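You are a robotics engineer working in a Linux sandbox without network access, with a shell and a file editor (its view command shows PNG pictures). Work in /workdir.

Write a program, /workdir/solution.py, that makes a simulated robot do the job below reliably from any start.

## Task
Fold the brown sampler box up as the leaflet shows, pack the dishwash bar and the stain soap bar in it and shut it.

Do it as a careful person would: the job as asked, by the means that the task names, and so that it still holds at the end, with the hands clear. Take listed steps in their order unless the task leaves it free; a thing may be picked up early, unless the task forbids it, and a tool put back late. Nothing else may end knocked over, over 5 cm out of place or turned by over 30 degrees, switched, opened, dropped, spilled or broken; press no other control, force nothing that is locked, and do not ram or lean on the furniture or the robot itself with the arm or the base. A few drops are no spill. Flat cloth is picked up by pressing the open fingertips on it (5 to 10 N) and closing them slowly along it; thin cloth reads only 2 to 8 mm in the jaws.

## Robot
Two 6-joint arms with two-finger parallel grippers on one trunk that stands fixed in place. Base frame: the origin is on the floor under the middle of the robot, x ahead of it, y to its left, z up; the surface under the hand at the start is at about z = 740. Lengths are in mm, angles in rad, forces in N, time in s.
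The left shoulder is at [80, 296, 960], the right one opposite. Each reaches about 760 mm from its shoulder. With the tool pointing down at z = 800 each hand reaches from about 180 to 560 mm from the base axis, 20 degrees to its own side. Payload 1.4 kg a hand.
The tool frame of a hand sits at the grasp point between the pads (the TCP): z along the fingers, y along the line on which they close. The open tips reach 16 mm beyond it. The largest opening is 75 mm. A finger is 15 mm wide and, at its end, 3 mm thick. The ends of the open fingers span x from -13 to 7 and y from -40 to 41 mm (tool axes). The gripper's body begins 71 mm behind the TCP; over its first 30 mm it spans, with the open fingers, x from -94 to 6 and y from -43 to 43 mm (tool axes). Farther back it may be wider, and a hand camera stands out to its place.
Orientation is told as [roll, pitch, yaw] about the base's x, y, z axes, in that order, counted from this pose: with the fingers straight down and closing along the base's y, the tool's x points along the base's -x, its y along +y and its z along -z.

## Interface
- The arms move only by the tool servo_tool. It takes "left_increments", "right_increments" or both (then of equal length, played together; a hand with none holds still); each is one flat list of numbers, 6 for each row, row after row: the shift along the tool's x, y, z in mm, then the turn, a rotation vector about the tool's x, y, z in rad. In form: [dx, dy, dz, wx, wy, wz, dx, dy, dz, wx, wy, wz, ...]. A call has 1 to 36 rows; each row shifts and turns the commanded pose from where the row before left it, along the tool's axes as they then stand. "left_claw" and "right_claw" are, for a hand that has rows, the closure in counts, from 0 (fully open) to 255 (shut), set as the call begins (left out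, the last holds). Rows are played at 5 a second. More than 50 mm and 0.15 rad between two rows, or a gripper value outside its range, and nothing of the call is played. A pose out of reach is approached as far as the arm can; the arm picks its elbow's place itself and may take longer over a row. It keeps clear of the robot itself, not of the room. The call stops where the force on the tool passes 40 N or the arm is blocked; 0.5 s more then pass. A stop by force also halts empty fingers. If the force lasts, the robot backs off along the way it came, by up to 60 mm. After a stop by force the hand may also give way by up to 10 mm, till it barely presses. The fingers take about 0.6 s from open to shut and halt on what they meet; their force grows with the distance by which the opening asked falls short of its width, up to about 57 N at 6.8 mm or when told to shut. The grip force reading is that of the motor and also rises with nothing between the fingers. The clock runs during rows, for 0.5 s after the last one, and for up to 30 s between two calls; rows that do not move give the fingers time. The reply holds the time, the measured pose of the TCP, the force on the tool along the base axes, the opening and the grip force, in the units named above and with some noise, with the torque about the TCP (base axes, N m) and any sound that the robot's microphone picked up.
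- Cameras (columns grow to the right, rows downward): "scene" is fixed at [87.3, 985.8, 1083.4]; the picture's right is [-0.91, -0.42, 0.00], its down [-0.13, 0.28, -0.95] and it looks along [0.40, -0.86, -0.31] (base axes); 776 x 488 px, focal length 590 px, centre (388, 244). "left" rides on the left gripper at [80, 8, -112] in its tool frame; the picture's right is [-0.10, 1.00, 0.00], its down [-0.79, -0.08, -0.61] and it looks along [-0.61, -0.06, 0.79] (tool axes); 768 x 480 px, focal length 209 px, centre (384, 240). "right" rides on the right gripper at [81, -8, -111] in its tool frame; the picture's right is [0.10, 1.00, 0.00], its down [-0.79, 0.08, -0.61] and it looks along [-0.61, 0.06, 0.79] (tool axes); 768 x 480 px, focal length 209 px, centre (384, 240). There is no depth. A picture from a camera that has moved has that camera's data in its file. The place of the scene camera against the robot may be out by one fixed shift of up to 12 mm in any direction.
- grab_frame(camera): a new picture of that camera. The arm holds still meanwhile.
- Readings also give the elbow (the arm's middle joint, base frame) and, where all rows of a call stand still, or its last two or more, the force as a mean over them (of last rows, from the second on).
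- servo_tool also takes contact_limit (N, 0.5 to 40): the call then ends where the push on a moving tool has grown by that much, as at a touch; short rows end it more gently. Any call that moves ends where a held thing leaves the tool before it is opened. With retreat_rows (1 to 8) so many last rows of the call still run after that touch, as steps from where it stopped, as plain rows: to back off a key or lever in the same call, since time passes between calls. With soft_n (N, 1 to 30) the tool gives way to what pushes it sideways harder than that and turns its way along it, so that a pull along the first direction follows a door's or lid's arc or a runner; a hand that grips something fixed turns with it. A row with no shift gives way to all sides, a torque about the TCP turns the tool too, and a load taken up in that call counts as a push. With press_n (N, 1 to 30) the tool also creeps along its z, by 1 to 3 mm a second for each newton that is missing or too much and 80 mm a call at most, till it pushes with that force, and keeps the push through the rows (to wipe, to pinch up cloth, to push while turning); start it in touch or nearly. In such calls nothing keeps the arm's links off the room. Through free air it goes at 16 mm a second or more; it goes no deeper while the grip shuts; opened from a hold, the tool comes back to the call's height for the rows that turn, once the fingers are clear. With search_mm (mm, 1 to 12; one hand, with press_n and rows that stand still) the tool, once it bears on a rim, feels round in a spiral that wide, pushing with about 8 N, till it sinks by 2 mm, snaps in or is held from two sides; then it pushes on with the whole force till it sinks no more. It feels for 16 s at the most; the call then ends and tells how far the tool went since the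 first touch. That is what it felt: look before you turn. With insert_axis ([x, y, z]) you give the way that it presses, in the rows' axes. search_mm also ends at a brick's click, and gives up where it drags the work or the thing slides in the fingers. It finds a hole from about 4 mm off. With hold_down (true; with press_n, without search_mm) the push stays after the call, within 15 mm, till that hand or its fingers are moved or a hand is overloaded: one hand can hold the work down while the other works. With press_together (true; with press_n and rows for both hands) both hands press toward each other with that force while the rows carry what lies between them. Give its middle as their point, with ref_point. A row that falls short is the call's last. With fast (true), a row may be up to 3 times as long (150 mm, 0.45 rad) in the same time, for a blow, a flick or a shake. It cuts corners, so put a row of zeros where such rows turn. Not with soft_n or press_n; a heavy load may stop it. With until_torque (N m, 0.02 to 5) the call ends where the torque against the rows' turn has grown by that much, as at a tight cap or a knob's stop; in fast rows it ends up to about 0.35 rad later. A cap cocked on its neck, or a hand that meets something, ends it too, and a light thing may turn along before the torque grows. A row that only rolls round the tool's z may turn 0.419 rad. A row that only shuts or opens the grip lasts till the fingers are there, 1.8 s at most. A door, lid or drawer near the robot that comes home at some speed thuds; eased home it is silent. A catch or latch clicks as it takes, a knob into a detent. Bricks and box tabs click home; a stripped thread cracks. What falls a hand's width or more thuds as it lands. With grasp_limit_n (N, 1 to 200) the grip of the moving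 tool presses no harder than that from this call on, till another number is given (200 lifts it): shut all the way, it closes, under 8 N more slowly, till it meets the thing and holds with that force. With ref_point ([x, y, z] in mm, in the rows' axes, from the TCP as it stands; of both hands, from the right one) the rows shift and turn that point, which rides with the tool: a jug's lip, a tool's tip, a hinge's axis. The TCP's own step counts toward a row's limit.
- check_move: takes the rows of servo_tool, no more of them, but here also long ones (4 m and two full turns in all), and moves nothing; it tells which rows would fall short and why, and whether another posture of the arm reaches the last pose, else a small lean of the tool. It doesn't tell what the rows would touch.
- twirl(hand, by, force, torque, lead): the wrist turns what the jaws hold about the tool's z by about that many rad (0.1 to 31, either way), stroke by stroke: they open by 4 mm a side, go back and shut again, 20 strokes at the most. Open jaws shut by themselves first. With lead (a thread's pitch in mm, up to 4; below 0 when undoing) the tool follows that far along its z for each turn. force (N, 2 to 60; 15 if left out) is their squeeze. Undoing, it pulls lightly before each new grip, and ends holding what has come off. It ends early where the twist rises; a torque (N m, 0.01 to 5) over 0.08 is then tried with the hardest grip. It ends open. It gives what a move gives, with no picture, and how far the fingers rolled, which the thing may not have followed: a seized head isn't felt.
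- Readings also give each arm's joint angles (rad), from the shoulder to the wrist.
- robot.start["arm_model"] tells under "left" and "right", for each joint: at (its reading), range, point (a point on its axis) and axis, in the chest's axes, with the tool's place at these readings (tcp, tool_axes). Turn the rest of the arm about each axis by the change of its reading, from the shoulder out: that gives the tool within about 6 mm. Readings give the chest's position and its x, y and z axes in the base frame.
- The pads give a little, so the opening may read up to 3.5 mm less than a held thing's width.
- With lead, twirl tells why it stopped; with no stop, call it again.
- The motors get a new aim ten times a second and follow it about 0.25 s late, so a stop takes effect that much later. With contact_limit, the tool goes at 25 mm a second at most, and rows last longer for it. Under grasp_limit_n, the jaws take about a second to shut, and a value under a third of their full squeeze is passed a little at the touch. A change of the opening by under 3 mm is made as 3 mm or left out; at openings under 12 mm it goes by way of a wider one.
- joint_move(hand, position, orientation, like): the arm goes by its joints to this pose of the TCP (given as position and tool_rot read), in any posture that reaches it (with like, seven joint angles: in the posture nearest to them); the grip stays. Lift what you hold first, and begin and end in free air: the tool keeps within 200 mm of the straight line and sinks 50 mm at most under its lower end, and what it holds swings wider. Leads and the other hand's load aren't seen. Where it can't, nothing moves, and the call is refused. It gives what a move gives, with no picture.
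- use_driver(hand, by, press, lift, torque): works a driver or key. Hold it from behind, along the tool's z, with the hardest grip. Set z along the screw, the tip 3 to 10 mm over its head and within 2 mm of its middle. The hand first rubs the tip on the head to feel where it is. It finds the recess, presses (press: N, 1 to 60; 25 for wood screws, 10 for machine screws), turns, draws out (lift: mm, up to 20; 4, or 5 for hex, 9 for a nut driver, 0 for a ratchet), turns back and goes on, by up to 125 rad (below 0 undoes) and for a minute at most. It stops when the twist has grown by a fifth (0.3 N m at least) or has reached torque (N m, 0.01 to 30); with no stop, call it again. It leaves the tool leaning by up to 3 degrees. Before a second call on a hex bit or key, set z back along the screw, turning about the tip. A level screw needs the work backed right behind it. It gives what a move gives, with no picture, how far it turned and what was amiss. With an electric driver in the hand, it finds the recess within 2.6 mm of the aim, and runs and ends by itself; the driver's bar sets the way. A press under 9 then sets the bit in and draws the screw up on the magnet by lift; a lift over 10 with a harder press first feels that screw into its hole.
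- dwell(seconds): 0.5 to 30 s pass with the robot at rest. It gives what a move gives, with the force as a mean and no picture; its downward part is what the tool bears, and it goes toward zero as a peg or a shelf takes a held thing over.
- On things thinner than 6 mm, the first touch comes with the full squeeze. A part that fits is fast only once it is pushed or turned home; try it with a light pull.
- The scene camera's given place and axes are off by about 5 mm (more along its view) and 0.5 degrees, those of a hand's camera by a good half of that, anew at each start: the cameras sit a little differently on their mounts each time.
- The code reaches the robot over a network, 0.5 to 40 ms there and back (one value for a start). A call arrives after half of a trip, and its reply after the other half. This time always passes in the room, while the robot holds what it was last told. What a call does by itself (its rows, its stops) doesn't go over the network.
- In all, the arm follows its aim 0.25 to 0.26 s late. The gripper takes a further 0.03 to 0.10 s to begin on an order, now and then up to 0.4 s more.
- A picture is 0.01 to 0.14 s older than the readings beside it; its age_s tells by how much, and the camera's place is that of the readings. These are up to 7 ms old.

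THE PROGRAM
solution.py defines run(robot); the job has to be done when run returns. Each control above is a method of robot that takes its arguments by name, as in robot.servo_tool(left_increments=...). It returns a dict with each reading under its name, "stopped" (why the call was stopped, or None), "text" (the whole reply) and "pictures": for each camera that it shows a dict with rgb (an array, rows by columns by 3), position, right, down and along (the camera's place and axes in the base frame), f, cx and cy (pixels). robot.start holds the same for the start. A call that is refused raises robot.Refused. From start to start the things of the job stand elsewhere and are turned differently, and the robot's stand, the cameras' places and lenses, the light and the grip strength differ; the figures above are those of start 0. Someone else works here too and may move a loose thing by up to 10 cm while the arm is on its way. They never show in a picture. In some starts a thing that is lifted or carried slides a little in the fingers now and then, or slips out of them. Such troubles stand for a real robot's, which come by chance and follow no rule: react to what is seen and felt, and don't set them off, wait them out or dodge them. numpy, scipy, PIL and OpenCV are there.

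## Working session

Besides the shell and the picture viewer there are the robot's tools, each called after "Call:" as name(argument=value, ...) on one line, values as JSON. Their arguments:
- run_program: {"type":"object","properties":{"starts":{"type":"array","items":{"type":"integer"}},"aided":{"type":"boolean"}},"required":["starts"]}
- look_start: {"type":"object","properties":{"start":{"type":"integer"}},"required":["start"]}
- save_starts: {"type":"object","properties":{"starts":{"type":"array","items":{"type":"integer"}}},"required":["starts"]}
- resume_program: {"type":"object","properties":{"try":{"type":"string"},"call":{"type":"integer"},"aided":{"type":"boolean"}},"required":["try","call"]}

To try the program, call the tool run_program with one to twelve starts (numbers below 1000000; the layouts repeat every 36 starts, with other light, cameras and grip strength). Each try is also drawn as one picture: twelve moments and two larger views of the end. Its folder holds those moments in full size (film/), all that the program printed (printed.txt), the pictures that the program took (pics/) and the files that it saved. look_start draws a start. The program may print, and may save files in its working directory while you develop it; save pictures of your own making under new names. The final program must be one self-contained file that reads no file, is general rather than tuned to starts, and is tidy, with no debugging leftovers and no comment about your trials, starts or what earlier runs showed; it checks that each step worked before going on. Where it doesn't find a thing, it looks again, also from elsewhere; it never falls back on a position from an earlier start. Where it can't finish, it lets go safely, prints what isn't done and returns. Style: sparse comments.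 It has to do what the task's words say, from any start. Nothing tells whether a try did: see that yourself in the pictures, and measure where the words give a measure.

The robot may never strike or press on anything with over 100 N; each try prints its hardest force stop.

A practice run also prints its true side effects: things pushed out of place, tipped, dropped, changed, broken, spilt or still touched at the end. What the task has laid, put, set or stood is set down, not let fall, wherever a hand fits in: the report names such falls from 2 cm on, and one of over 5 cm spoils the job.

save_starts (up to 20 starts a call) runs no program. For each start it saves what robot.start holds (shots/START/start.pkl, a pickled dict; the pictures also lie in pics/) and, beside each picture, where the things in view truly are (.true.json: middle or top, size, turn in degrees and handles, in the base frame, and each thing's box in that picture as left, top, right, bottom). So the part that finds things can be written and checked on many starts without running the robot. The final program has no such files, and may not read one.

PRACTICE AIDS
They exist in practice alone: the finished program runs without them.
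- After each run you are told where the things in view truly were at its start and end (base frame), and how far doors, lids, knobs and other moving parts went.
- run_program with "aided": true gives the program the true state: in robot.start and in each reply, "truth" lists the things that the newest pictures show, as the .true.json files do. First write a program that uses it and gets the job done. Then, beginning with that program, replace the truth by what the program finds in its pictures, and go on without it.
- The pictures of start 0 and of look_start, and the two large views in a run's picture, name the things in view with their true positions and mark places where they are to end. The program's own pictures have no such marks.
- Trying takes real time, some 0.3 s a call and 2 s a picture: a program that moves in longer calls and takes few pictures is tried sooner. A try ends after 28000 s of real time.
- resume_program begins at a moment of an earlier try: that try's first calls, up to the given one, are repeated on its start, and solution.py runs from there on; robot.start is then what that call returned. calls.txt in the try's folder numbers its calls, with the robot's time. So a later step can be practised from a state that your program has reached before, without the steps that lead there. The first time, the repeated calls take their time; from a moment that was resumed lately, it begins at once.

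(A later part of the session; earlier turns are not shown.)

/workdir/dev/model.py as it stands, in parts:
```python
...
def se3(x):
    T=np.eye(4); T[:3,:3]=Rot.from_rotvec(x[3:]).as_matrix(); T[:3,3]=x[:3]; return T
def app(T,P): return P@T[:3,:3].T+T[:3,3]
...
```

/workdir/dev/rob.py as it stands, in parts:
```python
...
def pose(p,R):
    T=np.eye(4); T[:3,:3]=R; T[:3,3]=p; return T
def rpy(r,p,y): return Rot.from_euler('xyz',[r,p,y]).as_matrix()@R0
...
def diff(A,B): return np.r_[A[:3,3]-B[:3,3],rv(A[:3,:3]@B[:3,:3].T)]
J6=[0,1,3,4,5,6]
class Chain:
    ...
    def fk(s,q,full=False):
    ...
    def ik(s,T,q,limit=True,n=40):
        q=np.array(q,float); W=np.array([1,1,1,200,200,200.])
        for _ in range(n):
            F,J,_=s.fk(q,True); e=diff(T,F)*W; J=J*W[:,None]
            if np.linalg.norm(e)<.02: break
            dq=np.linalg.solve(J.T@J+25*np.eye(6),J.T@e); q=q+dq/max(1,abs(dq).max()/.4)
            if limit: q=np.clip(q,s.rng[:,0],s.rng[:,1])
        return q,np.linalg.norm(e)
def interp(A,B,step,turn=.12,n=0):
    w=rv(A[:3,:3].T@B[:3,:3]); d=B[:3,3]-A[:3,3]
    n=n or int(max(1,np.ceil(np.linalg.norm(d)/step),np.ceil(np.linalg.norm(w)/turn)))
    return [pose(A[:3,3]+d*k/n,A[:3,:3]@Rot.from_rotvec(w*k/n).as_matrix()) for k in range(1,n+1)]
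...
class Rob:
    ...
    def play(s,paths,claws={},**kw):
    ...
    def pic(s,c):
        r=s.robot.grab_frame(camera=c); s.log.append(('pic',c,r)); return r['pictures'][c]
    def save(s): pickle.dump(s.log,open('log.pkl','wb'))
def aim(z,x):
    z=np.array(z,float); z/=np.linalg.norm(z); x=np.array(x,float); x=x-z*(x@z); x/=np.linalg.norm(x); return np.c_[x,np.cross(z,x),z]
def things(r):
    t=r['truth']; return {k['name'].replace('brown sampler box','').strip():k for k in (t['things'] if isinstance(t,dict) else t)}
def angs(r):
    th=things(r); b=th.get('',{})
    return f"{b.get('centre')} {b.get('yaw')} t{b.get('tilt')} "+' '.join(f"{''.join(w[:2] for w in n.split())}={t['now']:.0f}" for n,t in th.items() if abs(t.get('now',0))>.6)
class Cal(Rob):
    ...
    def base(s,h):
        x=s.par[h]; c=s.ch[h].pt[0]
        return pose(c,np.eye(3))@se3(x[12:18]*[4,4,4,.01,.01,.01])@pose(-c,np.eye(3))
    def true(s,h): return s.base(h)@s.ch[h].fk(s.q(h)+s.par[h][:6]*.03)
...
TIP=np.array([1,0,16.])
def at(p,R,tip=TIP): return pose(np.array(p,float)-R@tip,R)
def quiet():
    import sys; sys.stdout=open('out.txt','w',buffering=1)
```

View /workdir/start0/pics/000_scene.png

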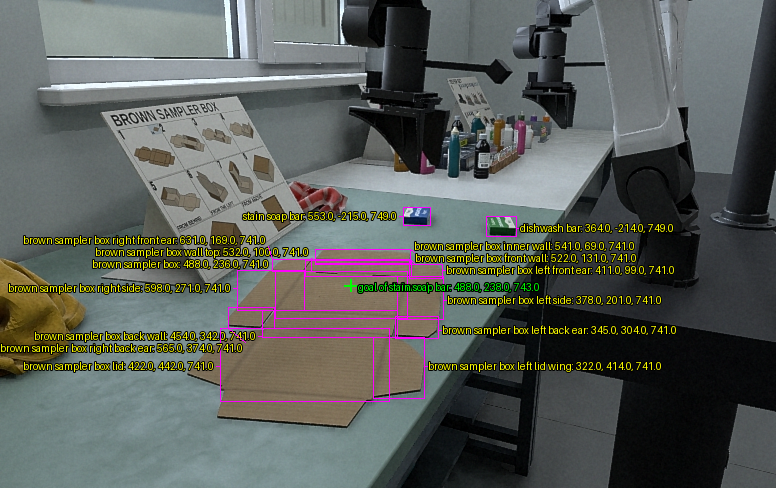

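View /workdir/dev/leaf.png

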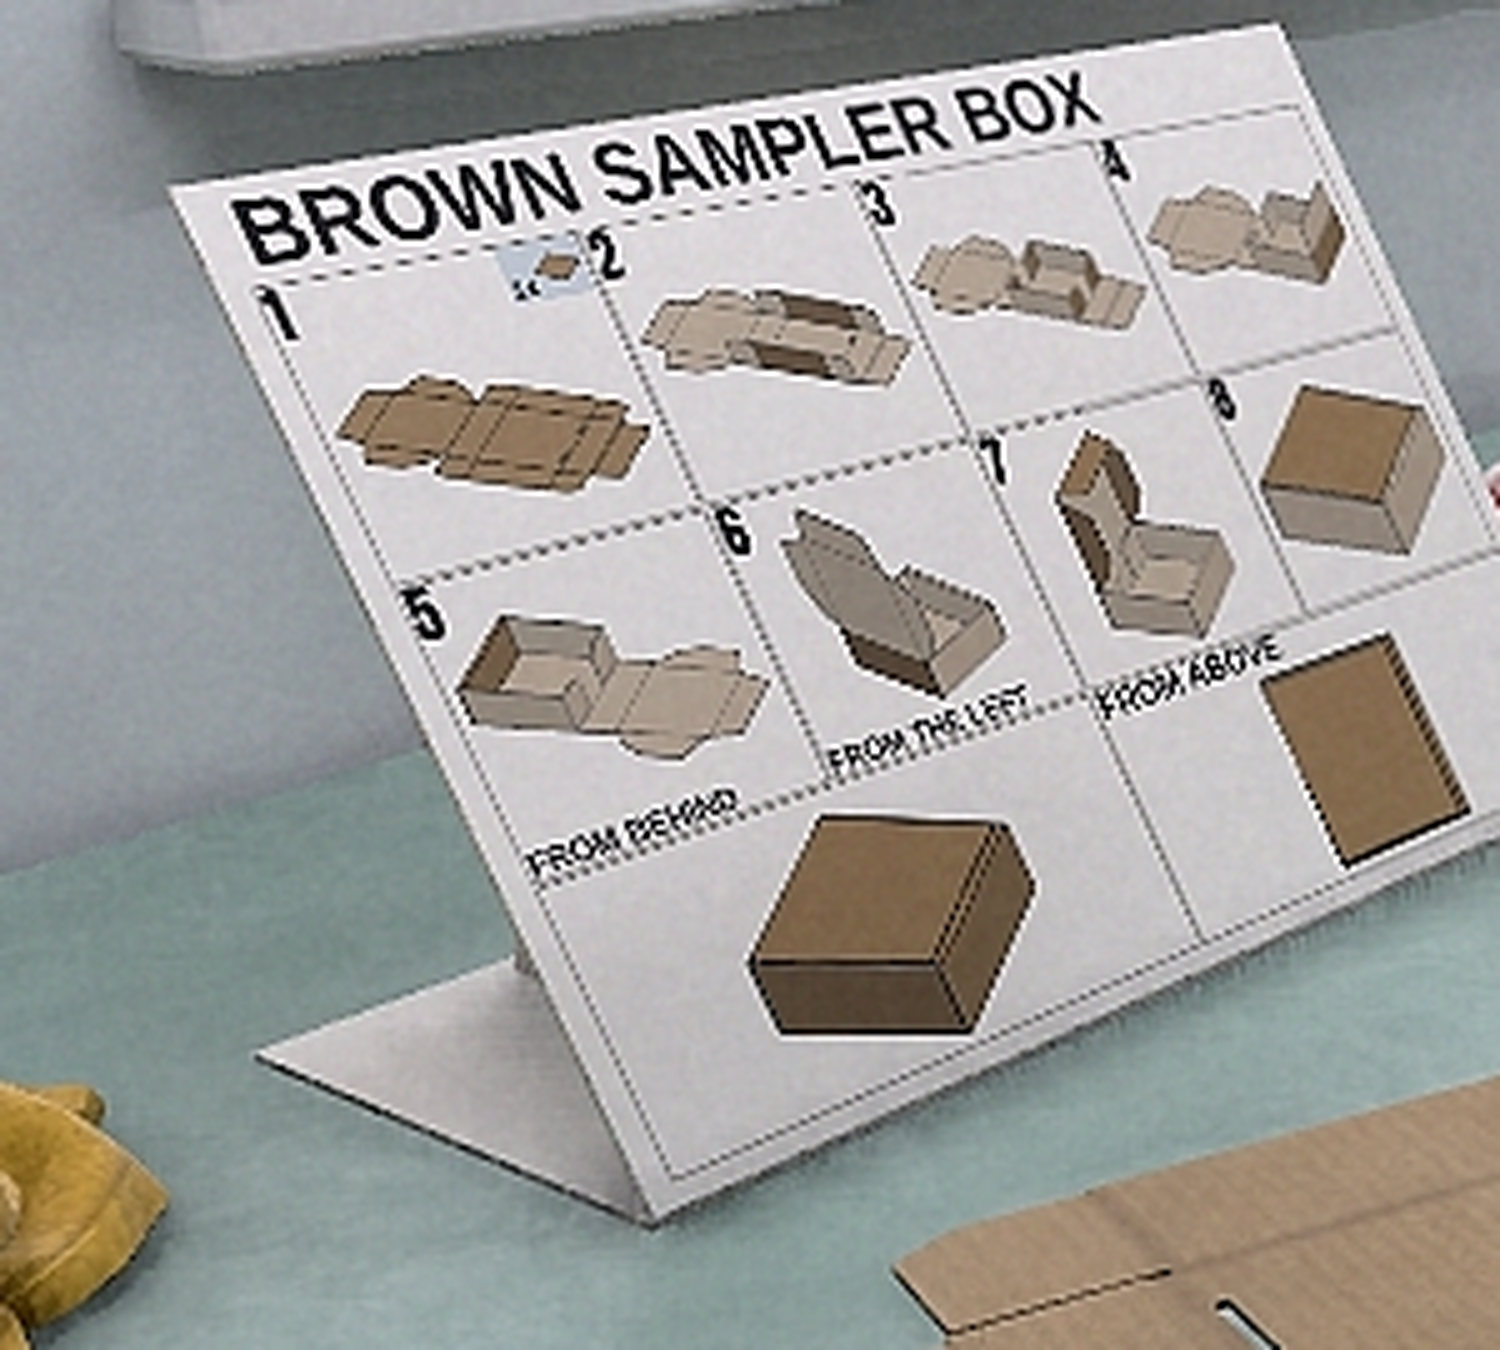

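```bash
cd /workdir; cat solution.py; cat dev/last.sh; cat dev/dry.py; ls runs/011_start13 runs/011_start13/film; cat runs/011_start13/out.txt | head -60
```

```text
import sys; sys.path.insert(0,'/workdir/dev')
from rob import *
def run(robot):
    quiet()
    R=Cal(robot,pickle.load(open('/workdir/dev/par13.pkl','rb'))); h='left'
    def box():
        th=things(R.r); return se3(np.r_[th['']['centre'][:2],738,0,0,np.radians(th['']['yaw']+.2)])
    def rep(tag):
        print(tag,R.r[h+'_force'],R.r[h+'_gripper_width'],R.r[h+'_grip_force'],angs(R.r),R.r.get('sound',''))
    M=rpy(0,0,0); c=np.array([445,160,738])
    R.to(h,[at(c+[0,0,60],M),at(c+[0,0,10],M)],claw=0); R.to(h,at(c+[0,0,-4],M),step=6); rep('press')
    R.to(h,at(c+[-75,60,-4],M),step=12); rep('drag'); R.to(h,at(c+[-75,60,80],M))
    R.pic('scene'); R.r=robot.dwell(seconds=.5); B0=box()
    if not hasattr(robot,'ch'): pass
    else:
        th=things(R.r); th['']['centre']=[377,151,741]
    out=np.array([1.,0,0]); hinge=np.array([86.5,0,0]); xh=[0,1,0]
    def lift(deg,F,press,hold=0,shift=0):
        B=box()
        def P(u,zz,deg,w):
            t=np.radians(deg); M=aim(out*np.sin(t)+[0,0,-np.cos(t)],xh)
            s=-np.sign(M[:,1]@out)
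            return B@at(hinge-out*u+[0,0,zz],M,np.array([1,s*w/2,16]))
        R.to(h,P(10,80,-2,75),claw=0)
        R.to(h,P(10,10,-2,75),hold=1)
        R.to(h,P(10,-press,-2,75),step=6)
        R.to(h,P(10,-press,-2,75),hold=4,claw=255,grasp_limit_n=F); rep('shut')
        w=R.r[h+'_gripper_width']; u=10-(75-w)/2
        R.to(h,[P(u,-press,d,w+(shift-w)*d/deg*(shift>0)) for d in np.linspace(6,deg,int(deg/6))]); rep(f'roll {deg}')
        if hold:
            w=shift
            R.to(h,P(u,-press,deg,w),hold=4,grasp_limit_n=200,claw=255); rep('clamp')
            if hold>1: R.r=robot.dwell(seconds=hold); rep('held')
        R.to(h,P(u,-press+6,deg,w)); 
        R.to(h,P(u,-press+6,deg,75),step=10,hold=2,claw=0); rep('open')
        R.to(h,[P(u+40,30,deg,75),P(u+40,90,deg/2,75)]); rep('away')
    lift(30,14,9); lift(36,14,9); lift(36,14,9)
    lift(18,20,9,1,12); lift(18,20,9,20,12); lift(42,20,9,1,12); lift(60,20,9,1,12); lift(60,20,9,20,12)
    R.r=robot.dwell(seconds=30); rep('dwell')
    R.pic('scene')
    R.save()
cat $(ls -d /workdir/runs/* | tail -1)/out.txt
import sys,runpy,os,json; sys.path.insert(0,'/workdir/dev')
from rob import *
class Fake:
    class Refused(Exception): pass
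    def __init__(s,n):
        s.start=pickle.load(open(f'/workdir/shots/{n}/start.pkl','rb'))
        s.start['truth']=sum([json.load(open(f'/workdir/shots/{n}/pics/000_{c}.true.json'))['things'] for c in ('scene','left','right')],[])
        s.r=dict(s.start); s.ch={h:Chain(s.start,h) for h in H}; s.T={h:read(s.r,h) for h in H}; s.q={h:s.ch[h].at for h in H}
    def servo_tool(s,**k):
        s.r=dict(s.r); s.r['text']=''
        for h in H:
            rw=np.reshape(k.get(h+'_increments',[]),(-1,6)); assert len(rw)<=36
            for x in rw:
                assert np.linalg.norm(x[:3])<=50 and np.linalg.norm(x[3:])<=.15,x
                s.T[h]=s.T[h]@se3(x); s.q[h],e=s.ch[h].ik(s.T[h],s.q[h])
                if e>1: s.r['text']+=f'short by {h} {e:.0f} {s.q[h]}\n'; s.T[h]=s.ch[h].fk(s.q[h]); break
            s.r[h+'_position']=list(s.T[h][:3,3]); s.r[h+'_tool_rot']=list(Rot.from_matrix(s.T[h][:3,:3]@R0).as_euler('xyz'))
            s.r[h+'_joint angles']=list(np.insert(s.q[h],2,0)); s.r[h+'_grip_force']=10
        return s.r
    def dwell(s,**k): return s.r
    def grab_frame(s,**k): return s.start
os.makedirs('/tmp/dry',exist_ok=True); os.chdir('/tmp/dry')
runpy.run_path('/workdir/solution.py')['run'](Fake(sys.argv[1]))
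os.system("grep -E 'unreach|SHORT' out.txt | cut -c1-150 | head; echo dry ok")
runs/011_start13:
calls.txt
film
film.png
log.pkl
out.txt
pics
printed.txt
solution.py

runs/011_start13/film:
00_0s.png
01_7s.png
02_20s.png
03_36s.png
04_49s.png
05_62s.png
06_101s.png
07_115s.png
08_129s.png
09_146s.png
10_206s.png
11_206s.png
press [-2.1, 1.7, 11.8] 74.9 0.0 [452.0, 91.0, 741.0] 4.0 t0  
drag [5.9, -7.1, 17.2] 74.5 0.0 [415.0, 131.0, 741.0] 6.0 t0  
shut [1.1, -3.0, 14.7] 0.0 19.8 [410.0, 133.0, 741.0] 6.0 t0  
roll 30 [-3.0, -1.1, 12.4] 0.0 20.8 [410.0, 133.0, 741.0] 6.0 t0  
open [-7.6, 1.7, 6.5] 74.6 0.1 [409.0, 132.0, 741.0] 6.0 t0  
away [-6.2, 3.1, -0.1] 74.9 0.1 [406.0, 132.0, 741.0] 6.0 t0  
unreachable left [520.  143.4 832.7] 12.4 [ 0.4  1.3  0.3  1.5  1.5 -1.1]
shut [-1.9, -0.4, 14.7] 53.0 13.4 [404.0, 132.0, 741.0] 6.0 t0 risi=2 
roll 36 [-3.4, 0.8, 15.5] 53.0 13.7 [406.0, 135.0, 741.0] 6.0 t0 risi=39 
open [-7.9, 3.4, 6.1] 74.6 0.0 [408.0, 135.0, 741.0] 6.0 t0 risi=14 
away [-4.8, 2.8, 0.9] 74.8 0.2 [404.0, 135.0, 742.0] 6.0 t0 risi=14 
shut [1.2, -1.8, 14.3] 54.8 9.7 [404.0, 134.0, 741.0] 5.0 t0 risi=15 riliwi=1 
roll 36 [-4.7, 1.0, 14.6] 52.9 7.8 [406.0, 134.0, 741.0] 5.0 t0 risi=54 riliwi=1 
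open [-3.5, 0.9, 6.3] 74.8 0.1 [408.0, 134.0, 741.0] 5.0 t0 risi=24 riliwi=1 
away [-5.9, 3.1, -0.3] 75.0 0.1 [407.0, 134.0, 741.0] 5.0 t0 risi=24 riliwi=1 
unreachable left [521.2 143.4 832.7] 13.2 [ 0.4  1.3  0.2  1.5  1.5 -1.1]
shut [-4.9, 1.0, 17.1] 45.7 16.7 [407.0, 134.0, 741.0] 5.0 t0 risi=30 riliwi=1 
roll 18 [-3.4, -0.2, 27.1] 45.1 16.0 [407.0, 134.0, 741.0] 5.0 t0 risi=54 riliwi=1 
STOP stopped in row 1 (left hand): the held thing left the tool; the commanded pose is now the measured one
clamp [-0.4, 0.6, -2.2] 2.8 14.4 [429.0, 138.0, 742.0] 4.0 t1 risi=109 riliwi=1 
open [-9.8, 2.6, 4.9] 74.6 0.1 [417.0, 136.0, 741.0] 4.0 t0 risi=56 riliwi=1 
away [-5.5, 2.9, 0.5] 74.8 0.1 [416.0, 136.0, 741.0] 4.0 t0 risi=56 riliwi=1 
unreachable left [530.3 143.4 832.7] 30.9 [ 0.4  1.2  0.5  1.4  1.5 -1.1]
shut [4.0, -2.4, 13.2] 2.3 32.1 [429.0, 136.0, 741.0] 5.0 t0 risi=86 riliwi=1 
STOP stopped in row 4 (left hand): the force on the tool passed its limit at 49 N (the readings are from after the stop); the commanded pose is now the measured one
roll 18 [-8.8, 4.6, 2.6] 2.4 32.4 [431.0, 136.0, 741.0] 5.0 t0 risi=103 riliwi=1 
clamp [-10.8, 1.8, 22.1] 2.4 32.5 [439.0, 134.0, 741.0] 4.0 t0 risi=104 lesi=1 riliwi=1 
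held [-7.7, -0.1, 20.2] 2.3 32.6 [441.0, 135.0, 741.0] 4.0 t0 risi=105 lesi=1 riliwi=1 
open [-11.4, 2.7, 11.0] 75.0 0.0 [442.0, 135.0, 741.0] 4.0 t0 risi=58 riliwi=1 lesi=1 
away [-7.4, 3.3, 0.7] 75.0 0.1 [441.0, 135.0, 741.0] 4.0 t0 risi=58 lesi=1 riliwi=1 
unreachable left [555.3 142.4 832.7] 26.2 [ 0.4  1.4  0.2  1.5  1.5 -1.1]
unreachable left [555.3 142.4 762.7] 20.8 [ 0.4  1.4  0.4  1.3  1.5 -1.1]
unreachable left [555.3 142.4 743.7] 21.2 [ 0.4  1.4  0.4  1.3  1.5 -1.1]
unreachable left [555.3 142.4 743.7] 21.2 [ 0.4  1.4  0.4  1.3  1.5 -1.1]
shut [-0.9, -2.6, 16.6] 25.3 16.9 [446.0, 136.0, 741.0] 4.0 t0 risi=88 lesi=1 riliwi=1 
STOP stopped in row 5 (left hand): the force on the tool passed its limit at 56 N (the readings are from after the stop); the commanded pose is now the measured one
roll 42 [-0.9, -2.1, 13.8] 22.7 1.0 [450.0, 137.0, 741.0] 4.0 t0 risi=97 lesi=1 riliwi=1 
STOP stopped in row 6 (left hand): the force on the tool passed its limit at 48 N (the readings are from after the stop); the commanded pose is now the measured one
clamp [-8.3, 4.1, 13.2] 2.5 60.1 [447.0, 136.0, 741.0] 1.0 t0 risi=127 rifrea=-4 frwa=1 lesi=1 riliwi=1 
open [-4.1, 1.3, 2.7] 74.6 0.0 [469.0, 130.0, 742.0] 3.0 t0 risi=68 ribaea=-1 rifrea=-1 riliwi=1 lesi=1 
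away [-6.4, 3.3, 0.9] 74.8 0.1 [459.0, 132.0, 741.0] 3.0 t0 risi=68 ribaea=-1 rifrea=-1 lesi=1 riliwi=1 
unreachable left [573.4 137.4 832.7] 34.1 [ 0.4  1.2  0.5  1.3  1.5 -1.1]
unreachable left [573.4 137.4 762.7] 39.1 [ 0.4  1.4  0.4  1.3  1.5 -1.1]
unreachable left [573.4 137.4 743.7] 35.9 [ 0.4  1.4  0.5  1.2  1.5 -1.1]
unreachable left [573.4 137.4 743.7] 35.3 [ 0.4  1.4  0.6  1.2  1.5 -1.1]
shut [-1.0, -1.3, 16.5] 51.4 1.9 [461.0, 132.0, 741.0] 3.0 t0 risi=80 ribaea=-1 rifrea=-1 lesi=1 riliwi=1 
unreachable left [569.1 137.2 747.4] 4.0 [ 0.4  1.6  0.1  1.4  1.6 -1.1]
STOP stopped in row 6 (left hand): the force on the tool passed its limit at 52 N (the readings are from after the stop); the commanded pose is now the measured one
roll 60 [-6.7, -1.0, 14.1] 37.6 2.3 [467.0, 132.0, 741.0] 3.0 t0 risi=104 ribaea=-1 rifrea=-1 lesi=1 riliwi=1 
clamp [-3.7, 0.8, 16.9] 2.5 59.8 [466.0, 127.0, 741.0] 1.0 t0 risi=145 ribaea=-23 rifrea=-23 lesi=1 riliwi=1 
open [-2.8, -1.1, 2.6] 74.2 0.0 [467.0, 123.0, 741.0] 0.0 t0 risi=79 ribaea=-6 rifrea=-6 riliwi=1 
away [-5.9, 2.8, 1.4] 74.6 0.1 [439.0, 113.0, 742.0] -1.0 t0 risi=78 ribaea=-6 rifrea=-6 lesi=1 lebaea=1 
unreachable left [553.5 110.4 832.7] 27.5 [ 0.4  1.5  0.   1.5  1.5 -1.1]
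unreachable left [553.5 110.4 762.7] 28.7 [ 0.4  1.4  0.4  1.3  1.5 -1.1]
unreachable left [553.5 110.4 743.7] 28.5 [ 0.4  1.4  0.4  1.3  1.5 -1.1]
unreachable left [553.5 110.4 743.7] 28.5 [ 0.4  1.4  0.4  1.3  1.5 -1.1]
shut [1.9, -4.1, 16.5] 33.1 15.3 [446.0, 114.0, 741.0] -1.0 t0 risi=91 ribaea=-6 rifrea=-6 lebaea=1 
STOP stopped in row 7 (left hand): the force on the tool passed its limit at 53 N (the readings are from after the stop); the commanded pose is now the measured one
roll 60 [-5.0, -3.5, 17.7] 29.4 1.4 [454.0, 115.0, 741.0] -1.0 t0 risi=112 ribaea=-6 rifrea=-6 lebaea=1 
clamp [-9.8, 8.6, 26.0] 2.8 60.7 [450.0, 111.0, 741.0] -3.0 t0 risi=145 ribaea=-23 rifrea=-23 
```

```bash
cd /workdir; cat runs/011_start13/printed.txt | tail -5 | cut -c1-400; cat > dev/lay.py <<'E'
import json,sys,pickle; sys.path.insert(0,'/workdir/dev')
from rob import *
for n in range(36):
    th={}
    for c in ('scene','left','right'):
        for t in json.load(open(f'/workdir/shots/{n}/pics/000_{c}.true.json'))['things']: th[t['name']]=t
    f=lambda k:(f"{th[k]['centre'][0]:4.0f} {th[k]['centre'][1]:5.0f} {th[k]['yaw']:5.0f}" if k in th else '   -')
    s=pickle.load(open(f'/workdir/shots/{n}/start.pkl','rb'))
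    print(f'{n:2d}',f('brown sampler box'),'|',f('dishwash bar'),'|',f('stain soap bar'),'|',np.round(s['pictures']['scene']['position']).astype(int),[k for k in th if 'sampler' not in k and 'bar' not in k])
L=pickle.load(open('/workdir/runs/011_start13/log.pkl','rb'))
for k,c,r in L[1:6]:
    if k=='move': print(c['left'][:3,3],r['left_position'],r['left_force'],r['time_s'])
E
python3 dev/lay.py; ls -la --time-style=full-iso runs/011_start13 runs/011_start13/pics | head -20
```

```text
 0  488   236    18 |  364  -214   -69 |  553  -215   106 | [  87  986 1083] []
 1  378   344     0 |  299  -233    21 |  479  -234  -166 | [ 179 1070 1273] []
 2  500   200   -23 |  493  -235   -10 |  634  -219   -55 | [  -1 1190 1396] []
 3  387   181    22 |  340  -275    78 |  466  -262   -20 | [  50  974 1047] []
 4  494   226   140 |  358  -318  -124 |  499  -303   -93 | [ 519  855 1231] []
 5  489   118    41 |  348  -279  -180 |  540  -249   -45 | [ 514  927 1154] []
 6  468   211    -5 |  466  -197   -20 |  594  -228     8 | [-107  742 1315] []
 7  450   190   152 |  332  -189    -8 |  467  -188   -38 | [  -4 -873 1128] ['trial disinfectant bottle']
 8  465   196    10 |  355  -190   -93 |  505  -212   140 | [ 188  996 1171] []
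 9  438    55    17 |  372  -289   108 |  485  -244   111 | [ 360 -948 1099] ['yellow t-shirt']
10  476   279   160 |  471  -206     6 |  620  -205    43 | [  26  825 1153] []
11  380   252  -178 |  330  -207   118 |  508  -198    39 | [ -34  835 1055] []
12  475   403   -12 |  358  -131   162 |  535  -122   120 | [ 249 1188 1093] []
13  452    91     4 |  325  -253   169 |  450  -267   138 | [  14  798 1122] []
14  479   -24   -20 |  386  -325    80 |  534  -369   174 | [ -136 -1048  1190] []
15  358   248   -20 |  321  -289   -87 |  417  -263     0 | [   1 1308 1293] ['box leaflet']
16  466    60    34 |  423  -315   -37 |  607  -315  -131 | [  98 -795 1101] []
17  405   -54     7 |  375  -379   129 |  530  -364   -17 | [ 264 -985 1105] []
18  456   145    -9 |  365  -337    43 |  510  -321    82 | [   31 -1296  1241] ['trial disinfectant bottle']
19  527   232  -170 |  466  -248    38 |  618  -279   -18 | [ 398 1276 1334] []
20  457   128    41 |  356  -187  -161 |  497  -214   -48 | [ 166  912 1151] []
21  416   132     6 |  389  -262   141 |  535  -272    47 | [ -50  818 1086] []
22  478   284  -171 |  455  -285  -163 |  597  -274     5 | [ 102 1180 1392] []
23  390   134   -35 |  352  -268    16 |  469  -246    31 | [ 332  890 1239] []
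24  461   190  -173 |  347  -257   -45 |  503  -266   109 | [ 362 -851 1066] []
25  410   338  -168 |  290  -161   107 |  415  -163  -130 | [ 411 -757 1114] []
26  472   278   -28 |  397  -185   -65 |  546  -237    43 | [ -98 1320 1127] ['trial disinfectant bottle']
27  398   155   -14 |  328  -309   -22 |  515  -315   112 | [ -255 -1550  1276] []
28  392   160   -26 |  308  -327   -80 |  451  -291    14 | [  54 -892 1055] []
29  403   181    10 |  337  -229   128 |  487  -201   -88 | [ 245  972 1141] ['trial disinfectant bottle']
30  446    84     7 |  375  -151   -36 |  582  -185     8 | [ 290  912 1094] ['trial disinfectant bottle']
31  473   203  -162 |  459  -229   -90 |  578  -282   -36 | [ 187 1213 1127] []
32  496   232    24 |  426  -181    43 |  617  -221  -100 | [ -40  891 1151] []
33  332   156   180 |  245  -287    18 |  465  -335   164 | [ -14 1122 1157] []
34  373   263   -13 |  302  -188   135 |  472  -210    64 | [ 135  977 1296] ['trial disinfectant bottle']
35  483   277  -151 |  362  -193   -86 |  608  -176   162 | [-175  674 1213] []
[447.  163.3 766.1] [445.1, 165.9, 768.3] [-0.7, 0.2, 2.2] 3.0
[446.9 163.2 752. ] [446.1, 165.1, 758.5] [-2.1, 1.7, 11.8] 4.1
[371.6 221.2 752.2] [396.9, 210.4, 757.4] [5.9, -7.1, 17.2] 6.2
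[372.  221.9 836.7] [375.9, 218.5, 832.1] [0.7, 0.6, -2.1] 7.3
runs/011_start13:
total 7480
drwxr-xr-x  4 agent agent    4096 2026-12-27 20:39:35.159546309 +0000 .
drwxr-xr-x 11 agent agent    4096 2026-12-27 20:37:38.747541398 +0000 ..
-rw-r--r--  1 agent agent    1658 1970-01-01 00:00:00.000000000 +0000 calls.txt
drwxr-xr-x  2 agent agent    4096 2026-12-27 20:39:35.135546308 +0000 film
-rw-r--r--  1 agent agent 1596771 1970-01-01 00:00:00.000000000 +0000 film.png
-rw-r--r--  1 agent agent 6027118 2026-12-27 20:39:29.515546070 +0000 log.pkl
-rw-r--r--  1 agent agent    5743 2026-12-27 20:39:28.708995755 +0000 out.txt
drwxr-xr-x  2 agent agent    4096 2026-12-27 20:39:29.494373147 +0000 pics
-rw-r--r--  1 agent agent       0 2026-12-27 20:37:39.041993145 +0000 printed.txt
-rw-r--r--  1 agent agent    2095 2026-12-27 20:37:38.755626940 +0000 solution.py

runs/011_start13/pics:
total 2984
drwxr-xr-x 2 agent agent   4096 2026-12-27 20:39:29.494373147 +0000 .
drwxr-xr-x 4 agent agent   4096 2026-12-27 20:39:35.159546309 +0000 ..
-rw-r--r-- 1 agent agent    195 1970-01-01 00:00:00.000000000 +0000 000_left.json
-rw-r--r-- 1 agent agent 597465 1970-01-01 00:00:00.000000000 +0000 000_left.png
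-rw-r--r-- 1 agent agent    196 1970-01-01 00:00:00.000000000 +0000 000_right.json
```

View /workdir/dev/sheet0.png

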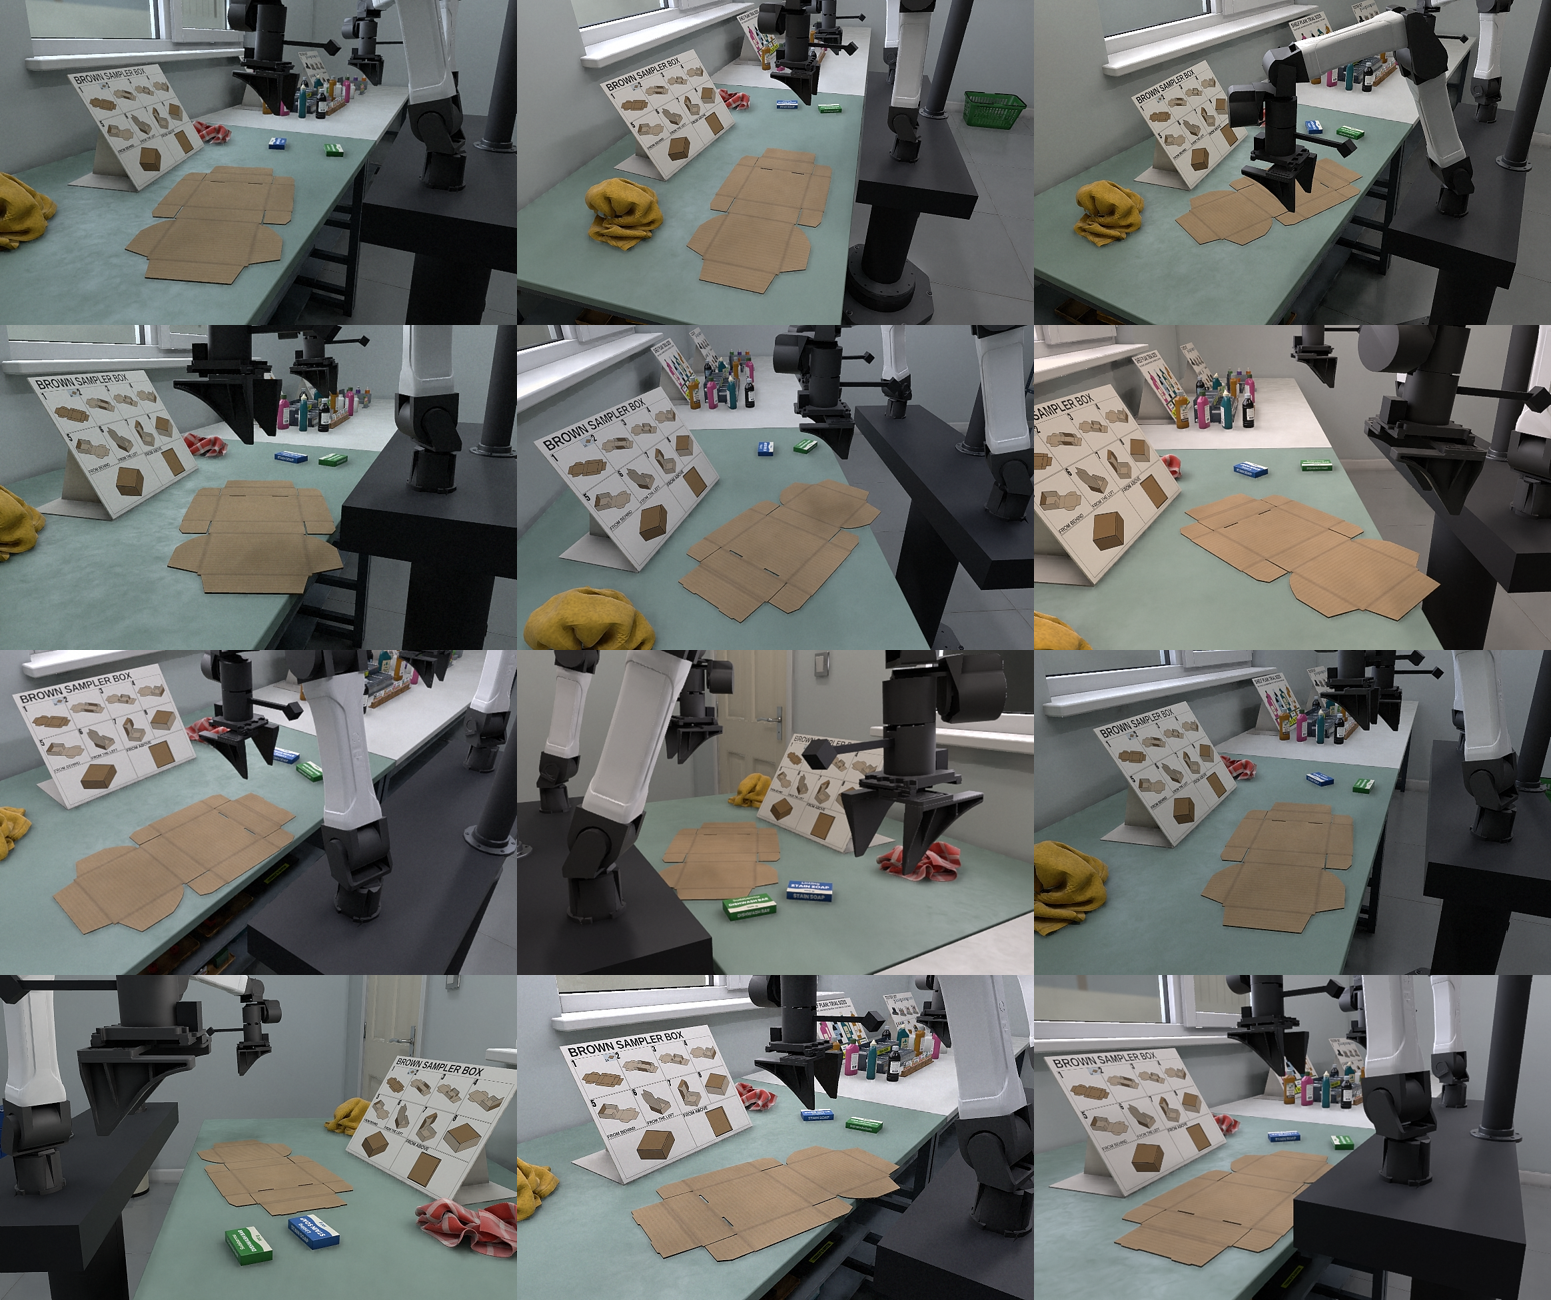

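```bash
cd /workdir; cat > dev/stiff.py <<'E'
import sys,glob; sys.path.insert(0,'/workdir/dev')
from rob import *
np.set_printoptions(precision=3)
D=[];T=[];free=[]
for f in sorted(glob.glob('runs/*/log.pkl')):
    L=pickle.load(open(f,'rb')); ch={h:Chain(L[0][2],h) for h in H}
    for k,c,r in L[1:]:
        if k!='move' or r['stopped'] or 'short' in r['text']: continue
        for h in H:
            q=np.array(r[h+'_joint angles'])[J6]; qc,e=ch[h].ik(c[h],q)
            if e>.5: continue
            F,J,_=ch[h].fk(q,True); w=np.r_[np.array(r[h+'_force'])/1000,r[h+'_torque']]
            if abs(qc-q).max()<.3: D.append(q-qc); T.append(J.T@w)
D=np.array(D);T=np.array(T); print(len(D))
for j in range(6):
    k=np.polyfit(D[:,j],T[:,j],1); res=T[:,j]-np.polyval(k,D[:,j])
    print(j,'kp',k.round(2),'res',np.median(abs(res)).round(3),'lag pct',np.percentile(D[:,j],[1,10,25,50,75,90,99]).round(4))
c=ch['left']; print(c.pt,c.ax,c.rng,c.T0[:3,3])
E
python3 dev/stiff.py
```

```text
Traceback (most recent call last):
  File "/workdir/dev/stiff.py", line 6, in <module>
    L=pickle.load(open(f,'rb')); ch={h:Chain(L[0][2],h) for h in H}
                                             ~~~~^^^
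KeyError: 2
```

```bash
cd /workdir; sed -i "s/L=pickle.load(open(f,'rb')); ch=/L=pickle.load(open(f,'rb'))\n    if not isinstance(L[0],tuple): continue\n    ch=/" dev/stiff.py; python3 dev/stiff.py
```

```text
570
0 kp [20.31 -0.04] res 0.172 lag pct [-0.008 -0.002 -0.     0.001  0.001  0.003  0.018]
1 kp [97.76 -0.54] res 0.802 lag pct [-0.054 -0.023 -0.011 -0.001  0.     0.003  0.012]
2 kp [17.9  -0.33] res 0.68 lag pct [-0.048 -0.008 -0.004 -0.002  0.004  0.012  0.043]
3 kp [0.17 0.29] res 0.345 lag pct [-0.068 -0.012 -0.002  0.001  0.017  0.037  0.079]
4 kp [7.32 0.04] res 0.091 lag pct [-0.042 -0.009  0.     0.001  0.008  0.021  0.054]
5 kp [5.67 0.01] res 0.041 lag pct [-0.036 -0.014 -0.003  0.001  0.009  0.012  0.04 ]
[[  59.88   300.024  919.1  ]
 [  78.277  307.931  960.   ]
 [ 101.673  318.141 1222.8  ]
 [ 332.833  418.333 1234.2  ]
 [ 368.826  433.948 1160.1  ]
 [ 332.333  418.333 1124.9  ]] [[ 0.     0.    -1.   ]
 [-0.398  0.918  0.   ]
 [-0.398  0.918  0.   ]
 [-0.398  0.918  0.   ]
 [ 0.918  0.398 -0.004]
 [ 0.007 -0.005  1.   ]] [[-2.583  3.019]
 [-1.536  2.059]
 [ 0.035  3.054]
 [-1.536  1.536]
 [ 0.035  3.107]
 [-2.059  2.059]] [287.433 418.515 994.2  ]
```

```bash
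cd /workdir; cat > dev/stiff.py <<'E'
import sys,glob; sys.path.insert(0,'/workdir/dev')
from rob import *
import matplotlib; matplotlib.use('Agg'); import matplotlib.pyplot as plt
E
python3 dev/stiff.py 2>&1 | tail -1; cat > dev/stiff.py <<'E'
import sys,glob; sys.path.insert(0,'/workdir/dev')
from rob import *
np.set_printoptions(precision=3)
D=[];T=[]
for f in sys.argv[1:]:
    L=pickle.load(open(f+'/log.pkl','rb'))
    ch={h:Chain(L[0][2],h) for h in H}; bad=False
    for k,c,r in L[1:]:
        if k!='move': continue
        if r['stopped'] or 'short' in r['text']: break
        for h in H:
            q=np.array(r[h+'_joint angles'])[J6]; qc,e=ch[h].ik(c[h],q)
            if e>.5: continue
            F,J,_=ch[h].fk(q,True); w=np.r_[np.array(r[h+'_force'])/1000,r[h+'_torque']]
            if abs(qc-q).max()<.3: D.append(q-qc); T.append(J.T@w)
D=np.array(D);T=np.array(T); print(len(D))
im=np.full((500,1050,3),255,np.uint8)
for j in range(6):
    k=np.polyfit(D[:,j],T[:,j],1); res=T[:,j]-np.polyval(k,D[:,j])
    print(j,'kp',k.round(2),'res',np.median(abs(res)).round(3),'range',D[:,j].min().round(3),D[:,j].max().round(3),T[:,j].min().round(2),T[:,j].max().round(2))
    o=np.array([j%3*350+175,j//3*250+125]); sx=170/abs(D[:,j]).max(); sy=120/abs(T[:,j]).max()
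    cv2.line(im,(o[0]-170,o[1]),(o[0]+170,o[1]),(200,200,200)); cv2.line(im,(o[0],o[1]-120),(o[0],o[1]+120),(200,200,200))
    for a,b in zip(D[:,j],T[:,j]): cv2.circle(im,(int(o[0]+a*sx),int(o[1]-b*sy)),2,(200,0,0),-1)
cv2.imwrite('dev/v.png',im)
E
python3 dev/stiff.py runs/00[6-9]* runs/01*
```

```text
ModuleNotFoundError: No module named 'matplotlib'Traceback (most recent call last):
  File "/workdir/dev/stiff.py", line 6, in <module>
    L=pickle.load(open(f+'/log.pkl','rb'))
                  ~~~~^^^^^^^^^^^^^^^^^^^
FileNotFoundError: [Errno 2] No such file or directory: 'runs/008_start13/log.pkl'
```

View /workdir/dev/v.png

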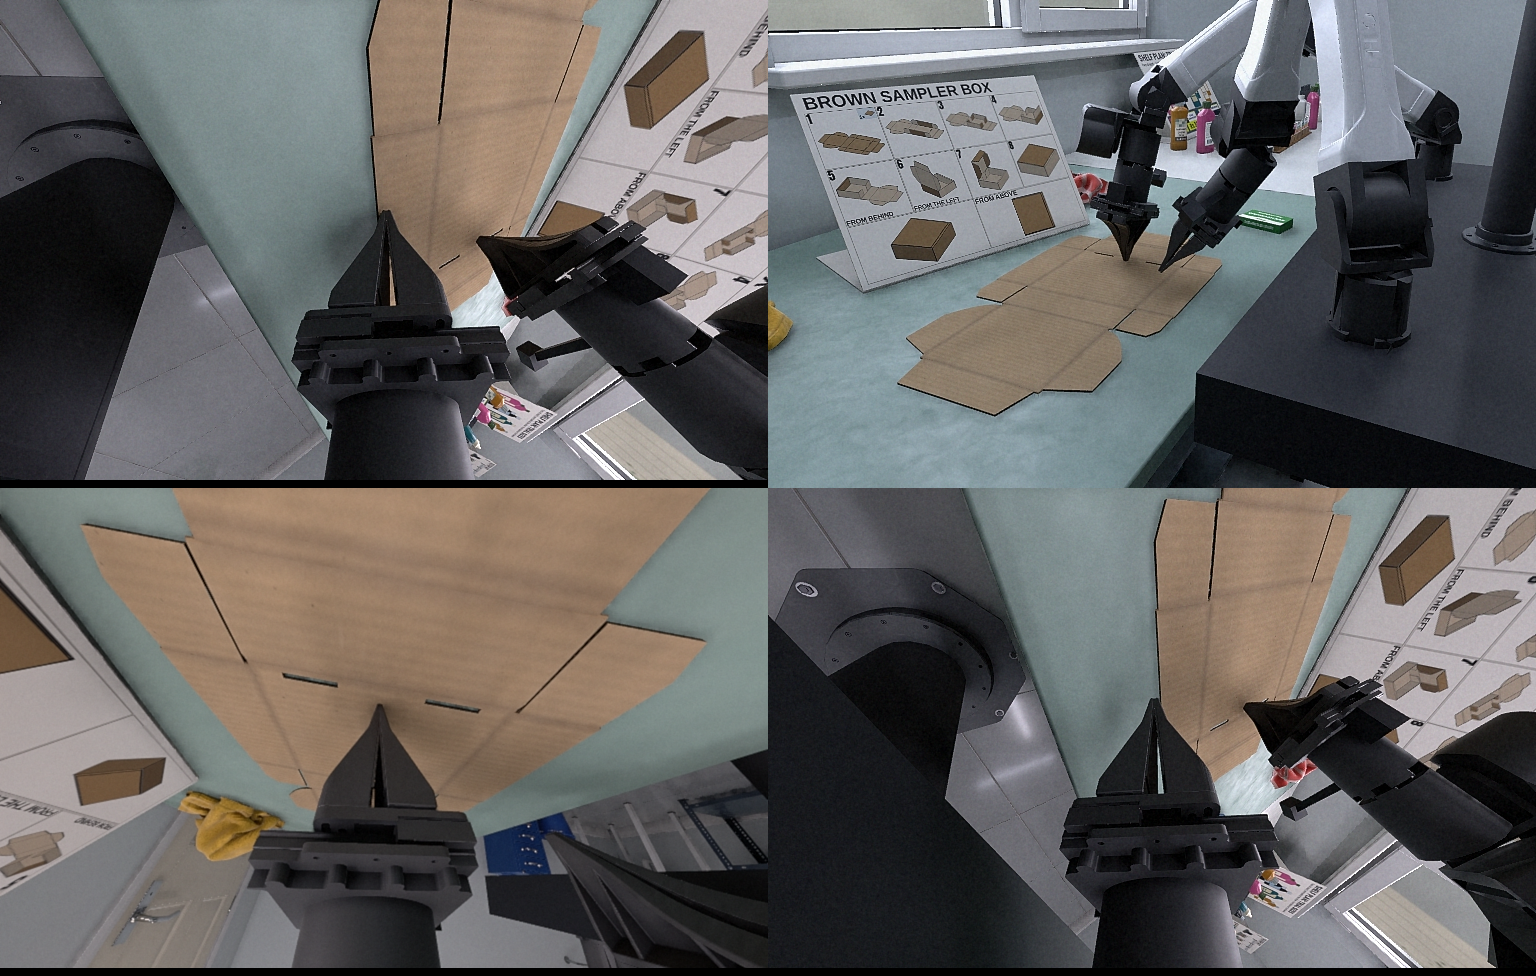

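```bash
cd /workdir; python3 dev/stiff.py $(dirname $(ls runs/00[6-9]*/log.pkl runs/01*/log.pkl))
```

```text
249
0 kp [109.77  -0.08] res 0.154 range -0.008 0.007 -1.83 1.97
1 kp [173.24  -0.72] res 0.872 range -0.107 0.012 -11.58 1.66
2 kp [16.84 -0.61] res 0.839 range -0.033 0.191 -5.77 3.03
3 kp [10.43  0.27] res 0.357 range -0.095 0.169 -2.71 2.62
4 kp [12.48 -0.  ] res 0.081 range -0.015 0.093 -0.55 1.29
5 kp [8.75 0.01] res 0.04 range -0.036 0.075 -0.38 0.47
```

```bash
cd /workdir; cat > dev/ctl.py <<'E'
from rob import *
KP=np.array([80,80,80,10,10,10.])
U,V,Z=np.eye(3)
def rot(ax,deg): return Rot.from_rotvec(np.radians(deg)*np.array(ax,float)).as_matrix()
def tip(side=0,w=0): return np.array([0,side*w/2,16.])
class Ctl(Cal):
    def __init__(s,robot,par,st0=None,resume=None):
        super().__init__(robot,par,st0)
        if resume:
            for k,c,r in pickle.load(open(f'/workdir/runs/{resume}/log.pkl','rb')):
                if k=='move' and r['time_s']<=robot.start['time_s']+.01: s.cmd=dict(c)
        s.goal={h:s.true(h) for h in H}; s.off={h:np.zeros(6) for h in H}
    def ik(s,h,T,q):
        o=s.par[h][:6]*.03; q,e=s.ch[h].ik(np.linalg.inv(s.base(h))@T,q+o,n=60)
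        if e>1: print('unreachable',h,T[:3,3],round(e,1),q)
        return q-o
    def qc(s,h): return s.ch[h].ik(s.cmd[h],s.q(h))[0]
    def lag(s,h): return s.qc(h)-s.q(h)
    def lean(s,h,q,F,p=TIP):
        T,J,_=s.ch[h].fk(q,True); F=np.array(F,float)
        return J.T@np.r_[F,np.cross(T[:3,:3]@p,F)]/1000/KP
    def force(s,h,p=TIP):
        T,J,_=s.ch[h].fk(s.q(h),True); w=np.linalg.solve(J.T,s.lag(h)*KP*1000)
        return np.r_[w[:3],(w[3:]-np.cross(T[:3,:3]@p,w[:3]))/1000]
    def plan(s,h,Ts,F=None,p=TIP,off=None,step=30,turn=.12,hold=0,n=0):
        if not isinstance(Ts,list): Ts=[Ts]
        path=[];A=s.goal[h]
        for T in Ts: path+=interp(A,T,step,turn,n); A=T
        q=s.q(h); qs=[]
        for T in path: q=s.ik(h,T,q); qs.append(q)
        o1=(np.zeros(6) if off is None else off)+(0 if F is None else s.lean(h,q,F,p))
        o0=s.qc(h)-s.ik(h,s.goal[h],s.q(h)); ch=s.ch[h]; out=[]; C=s.cmd[h]
        for k,q in enumerate(qs):
            T=ch.fk(np.clip(q+o0+(o1-o0)*(k+1)/len(qs),ch.rng[:,0]+.003,ch.rng[:,1]-.003)); out+=interp(C,T,45,.14); C=T
        s.goal[h]=A; s.off[h]=o1
        return out+[C]*hold
    def mv(s,h,Ts,claw=None,grip=None,**k):
        r=s.play({h:s.plan(h,Ts,**k)},{} if claw is None else {h:claw},**({} if grip is None else {'grasp_limit_n':grip}))
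        if r['stopped']:
            for g in H: s.goal[g]=s.true(g)
        return r
    def err(s,h,p=TIP): return app(s.goal[h],p)-app(s.true(h),p)
    def settle(s,h,n=2,tol=.8):
        for _ in range(n):
            if np.linalg.norm(s.err(h))<tol and np.linalg.norm(diff(s.goal[h],s.true(h))[3:])<.008: break
            s.mv(h,s.goal[h],off=s.lag(h))
    def here(s,h): s.goal[h]=s.true(h)
    def box(s):
        th=things(s.r)['']; return se3(np.r_[th['centre'][:2],738,0,0,np.radians(th['yaw']+.2)])
    def rep(s,tag,h):
        B=s.box(); print(f"{tag:8s} {h[0]} t{s.r['time_s']:.0f} tip",app(np.linalg.inv(B)@s.true(h),TIP),'F',s.force(h)[:3],np.round(s.force(h)[3:]*100).astype(int),f"w{s.r[h+'_gripper_width']} g{s.r[h+'_grip_force']:.0f}",angs(s.r),s.r.get('sound') or '')
    def mark(s,tag): print('MARK',tag,s.r['time_s'])
E
cat > solution.py <<'E'
import sys; sys.path.insert(0,'/workdir/dev')
from ctl import *
def press(R,h,T,N):
    up=lambda d:pose(T[:3,3]+[0,0,d],T[:3,:3])
    R.mv(h,[up(70),up(8)],claw=255); R.settle(h,1); R.mv(h,up(0),F=[0,0,-N/3],step=4); R.here(h); R.mv(h,R.goal[h],F=[0,0,-N],n=3); R.rep('press',h)
def leave(R,h,d=90):
    R.here(h); R.mv(h,R.goal[h],n=2); R.mv(h,pose(R.goal[h][:3,3]+[0,0,d],R.goal[h][:3,:3]))
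def pinch(R,h,hinge,out,x,deg,clamp=False,F=8,N=18):
    B=R.box(); ax=np.cross(out,Z); M0=aim(-Z,x); s=-np.sign(M0[:,1]@out)
    P=lambda u,z,d,w:B@at(hinge-out*u+Z*z,rot(ax,d)@M0,tip(s,w))
    R.mv(h,[P(10,80,-2,75),P(10,12,-2,75)],claw=0); R.settle(h); R.rep('over',h)
    R.mv(h,P(10,3,-2,75),F=-Z*N,p=tip(s,40),step=3); R.rep('down',h)
    R.mv(h,R.goal[h],F=-Z*N,p=tip(s,55),hold=5,claw=255,grip=F); R.rep('shut',h)
    w=R.r[h+'_gripper_width']; u=10-(75-w)/2
    R.mv(h,[P(u,3,d,w) for d in np.linspace(6,deg,int(deg/6))],F=-Z*N,p=tip(s,w)); R.rep('roll',h)
    if clamp:
        R.mv(h,P(u,3,deg,10),F=-Z*N/2,n=4,claw=255,grip=40); R.rep('clamp',h)
        R.here(h); R.mv(h,[P(0,6,deg*k,3) for k in (.7,.3,0,-.3)]); R.rep('back',h)
        R.mv(h,P(-10,12,-.3*deg,3),claw=0,n=3); R.mv(h,P(-20,90,0,3))
    else:
        R.mv(h,P(u,5,-2,w)); R.mv(h,P(u,8,-2,75),claw=0,hold=2); R.mv(h,P(u,70,0,75))
    R.rep('away',h)
def run(robot):
    quiet()
    R=Ctl(robot,pickle.load(open('/workdir/dev/par13.pkl','rb')))
    try: main(R)
    finally: R.save()
def main(R):
    h='left'; B=R.box()
    T=B@at([0,65,3],rpy(0,0,-.3)); press(R,h,T,7)
    T=pose(T[:3,3]+[-52,-45,0],rot(Z,-4)@T[:3,:3]); R.mv(h,T,F=[-2.5,-2,-7],step=12); R.rep('drag',h)
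    R.mv(h,T,off=R.lag(h),n=2); R.rep('drag',h); leave(R,h)
    R.pic('scene')
    for out in (U,-U):
        for k in range(2): pinch(R,h,out*86.5+[0,20,0],out,V,30,k==1)
    R.mv(h,at([350,220,900],rpy(0,0,0))); R.pic('scene'); R.mark('sides half')
    B=R.box(); A=B@at([-20,-45,3],rot(U,30)@aim(-Z,-U)); press(R,'right',A,22)
    M=rot(U,-20)@aim(-Z,V)
    P=lambda d,r=42:B@at(U*86.5+V*45+1.5*Z+rot(-V,d)@[r,0,-5],M)
    R.mv(h,[P(35,75)@se3([0,0,-70,0,0,0]),P(30,55)],claw=255); R.settle(h,1)
    for d in (45,60,75,90,105,120,135,150,160,170):
        R.mv(h,P(d),off=R.lag(h),n=2); R.rep(f'push{d}',h)
    R.pic('scene'); R.rep('hold','right')
    R.mv(h,P(170),off=R.lag(h),n=1); R.rep('push',h)
    for d in (150,120,90,70): R.mv(h,P(d),n=2); R.rep(f'back{d}',h)
    R.pic('scene')
E
python3 dev/dry.py 13
```

```text
unreachable left [503.5 116.2 837.9] 14.5 [ 0.4  1.2  0.5  1.4  1.5 -0.6]
unreachable left [518.8 117.  836.6] 18.3 [ 0.4  1.2  0.5  1.4  1.5 -0.7]
unreachable left [534.1 117.7 835.3] 20.1 [ 0.4  1.2  0.5  1.3  1.5 -0.9]
unreachable left [549.4 118.5 834. ] 26.6 [ 0.4  1.2  0.5  1.3  1.5 -1. ]
unreachable left [564.8 119.3 832.7] 34.9 [ 0.4  1.2  0.5  1.3  1.5 -1.1]
unreachable left [564.8 119.3 810. ] 37.0 [ 0.4  1.2  0.5  1.3  1.5 -1.1]
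unreachable left [564.8 119.3 787.3] 38.4 [ 0.4  1.3  0.5  1.3  1.5 -1.1]
unreachable left [564.8 119.3 764.7] 36.3 [ 0.4  1.3  0.5  1.3  1.5 -1.1]
unreachable left [564.8 119.3 764.7] 36.2 [ 0.4  1.3  0.6  1.3  1.5 -1.1]
unreachable left [564.8 119.3 764.7] 36.2 [ 0.4  1.3  0.6  1.3  1.5 -1.1]
dry ok
```

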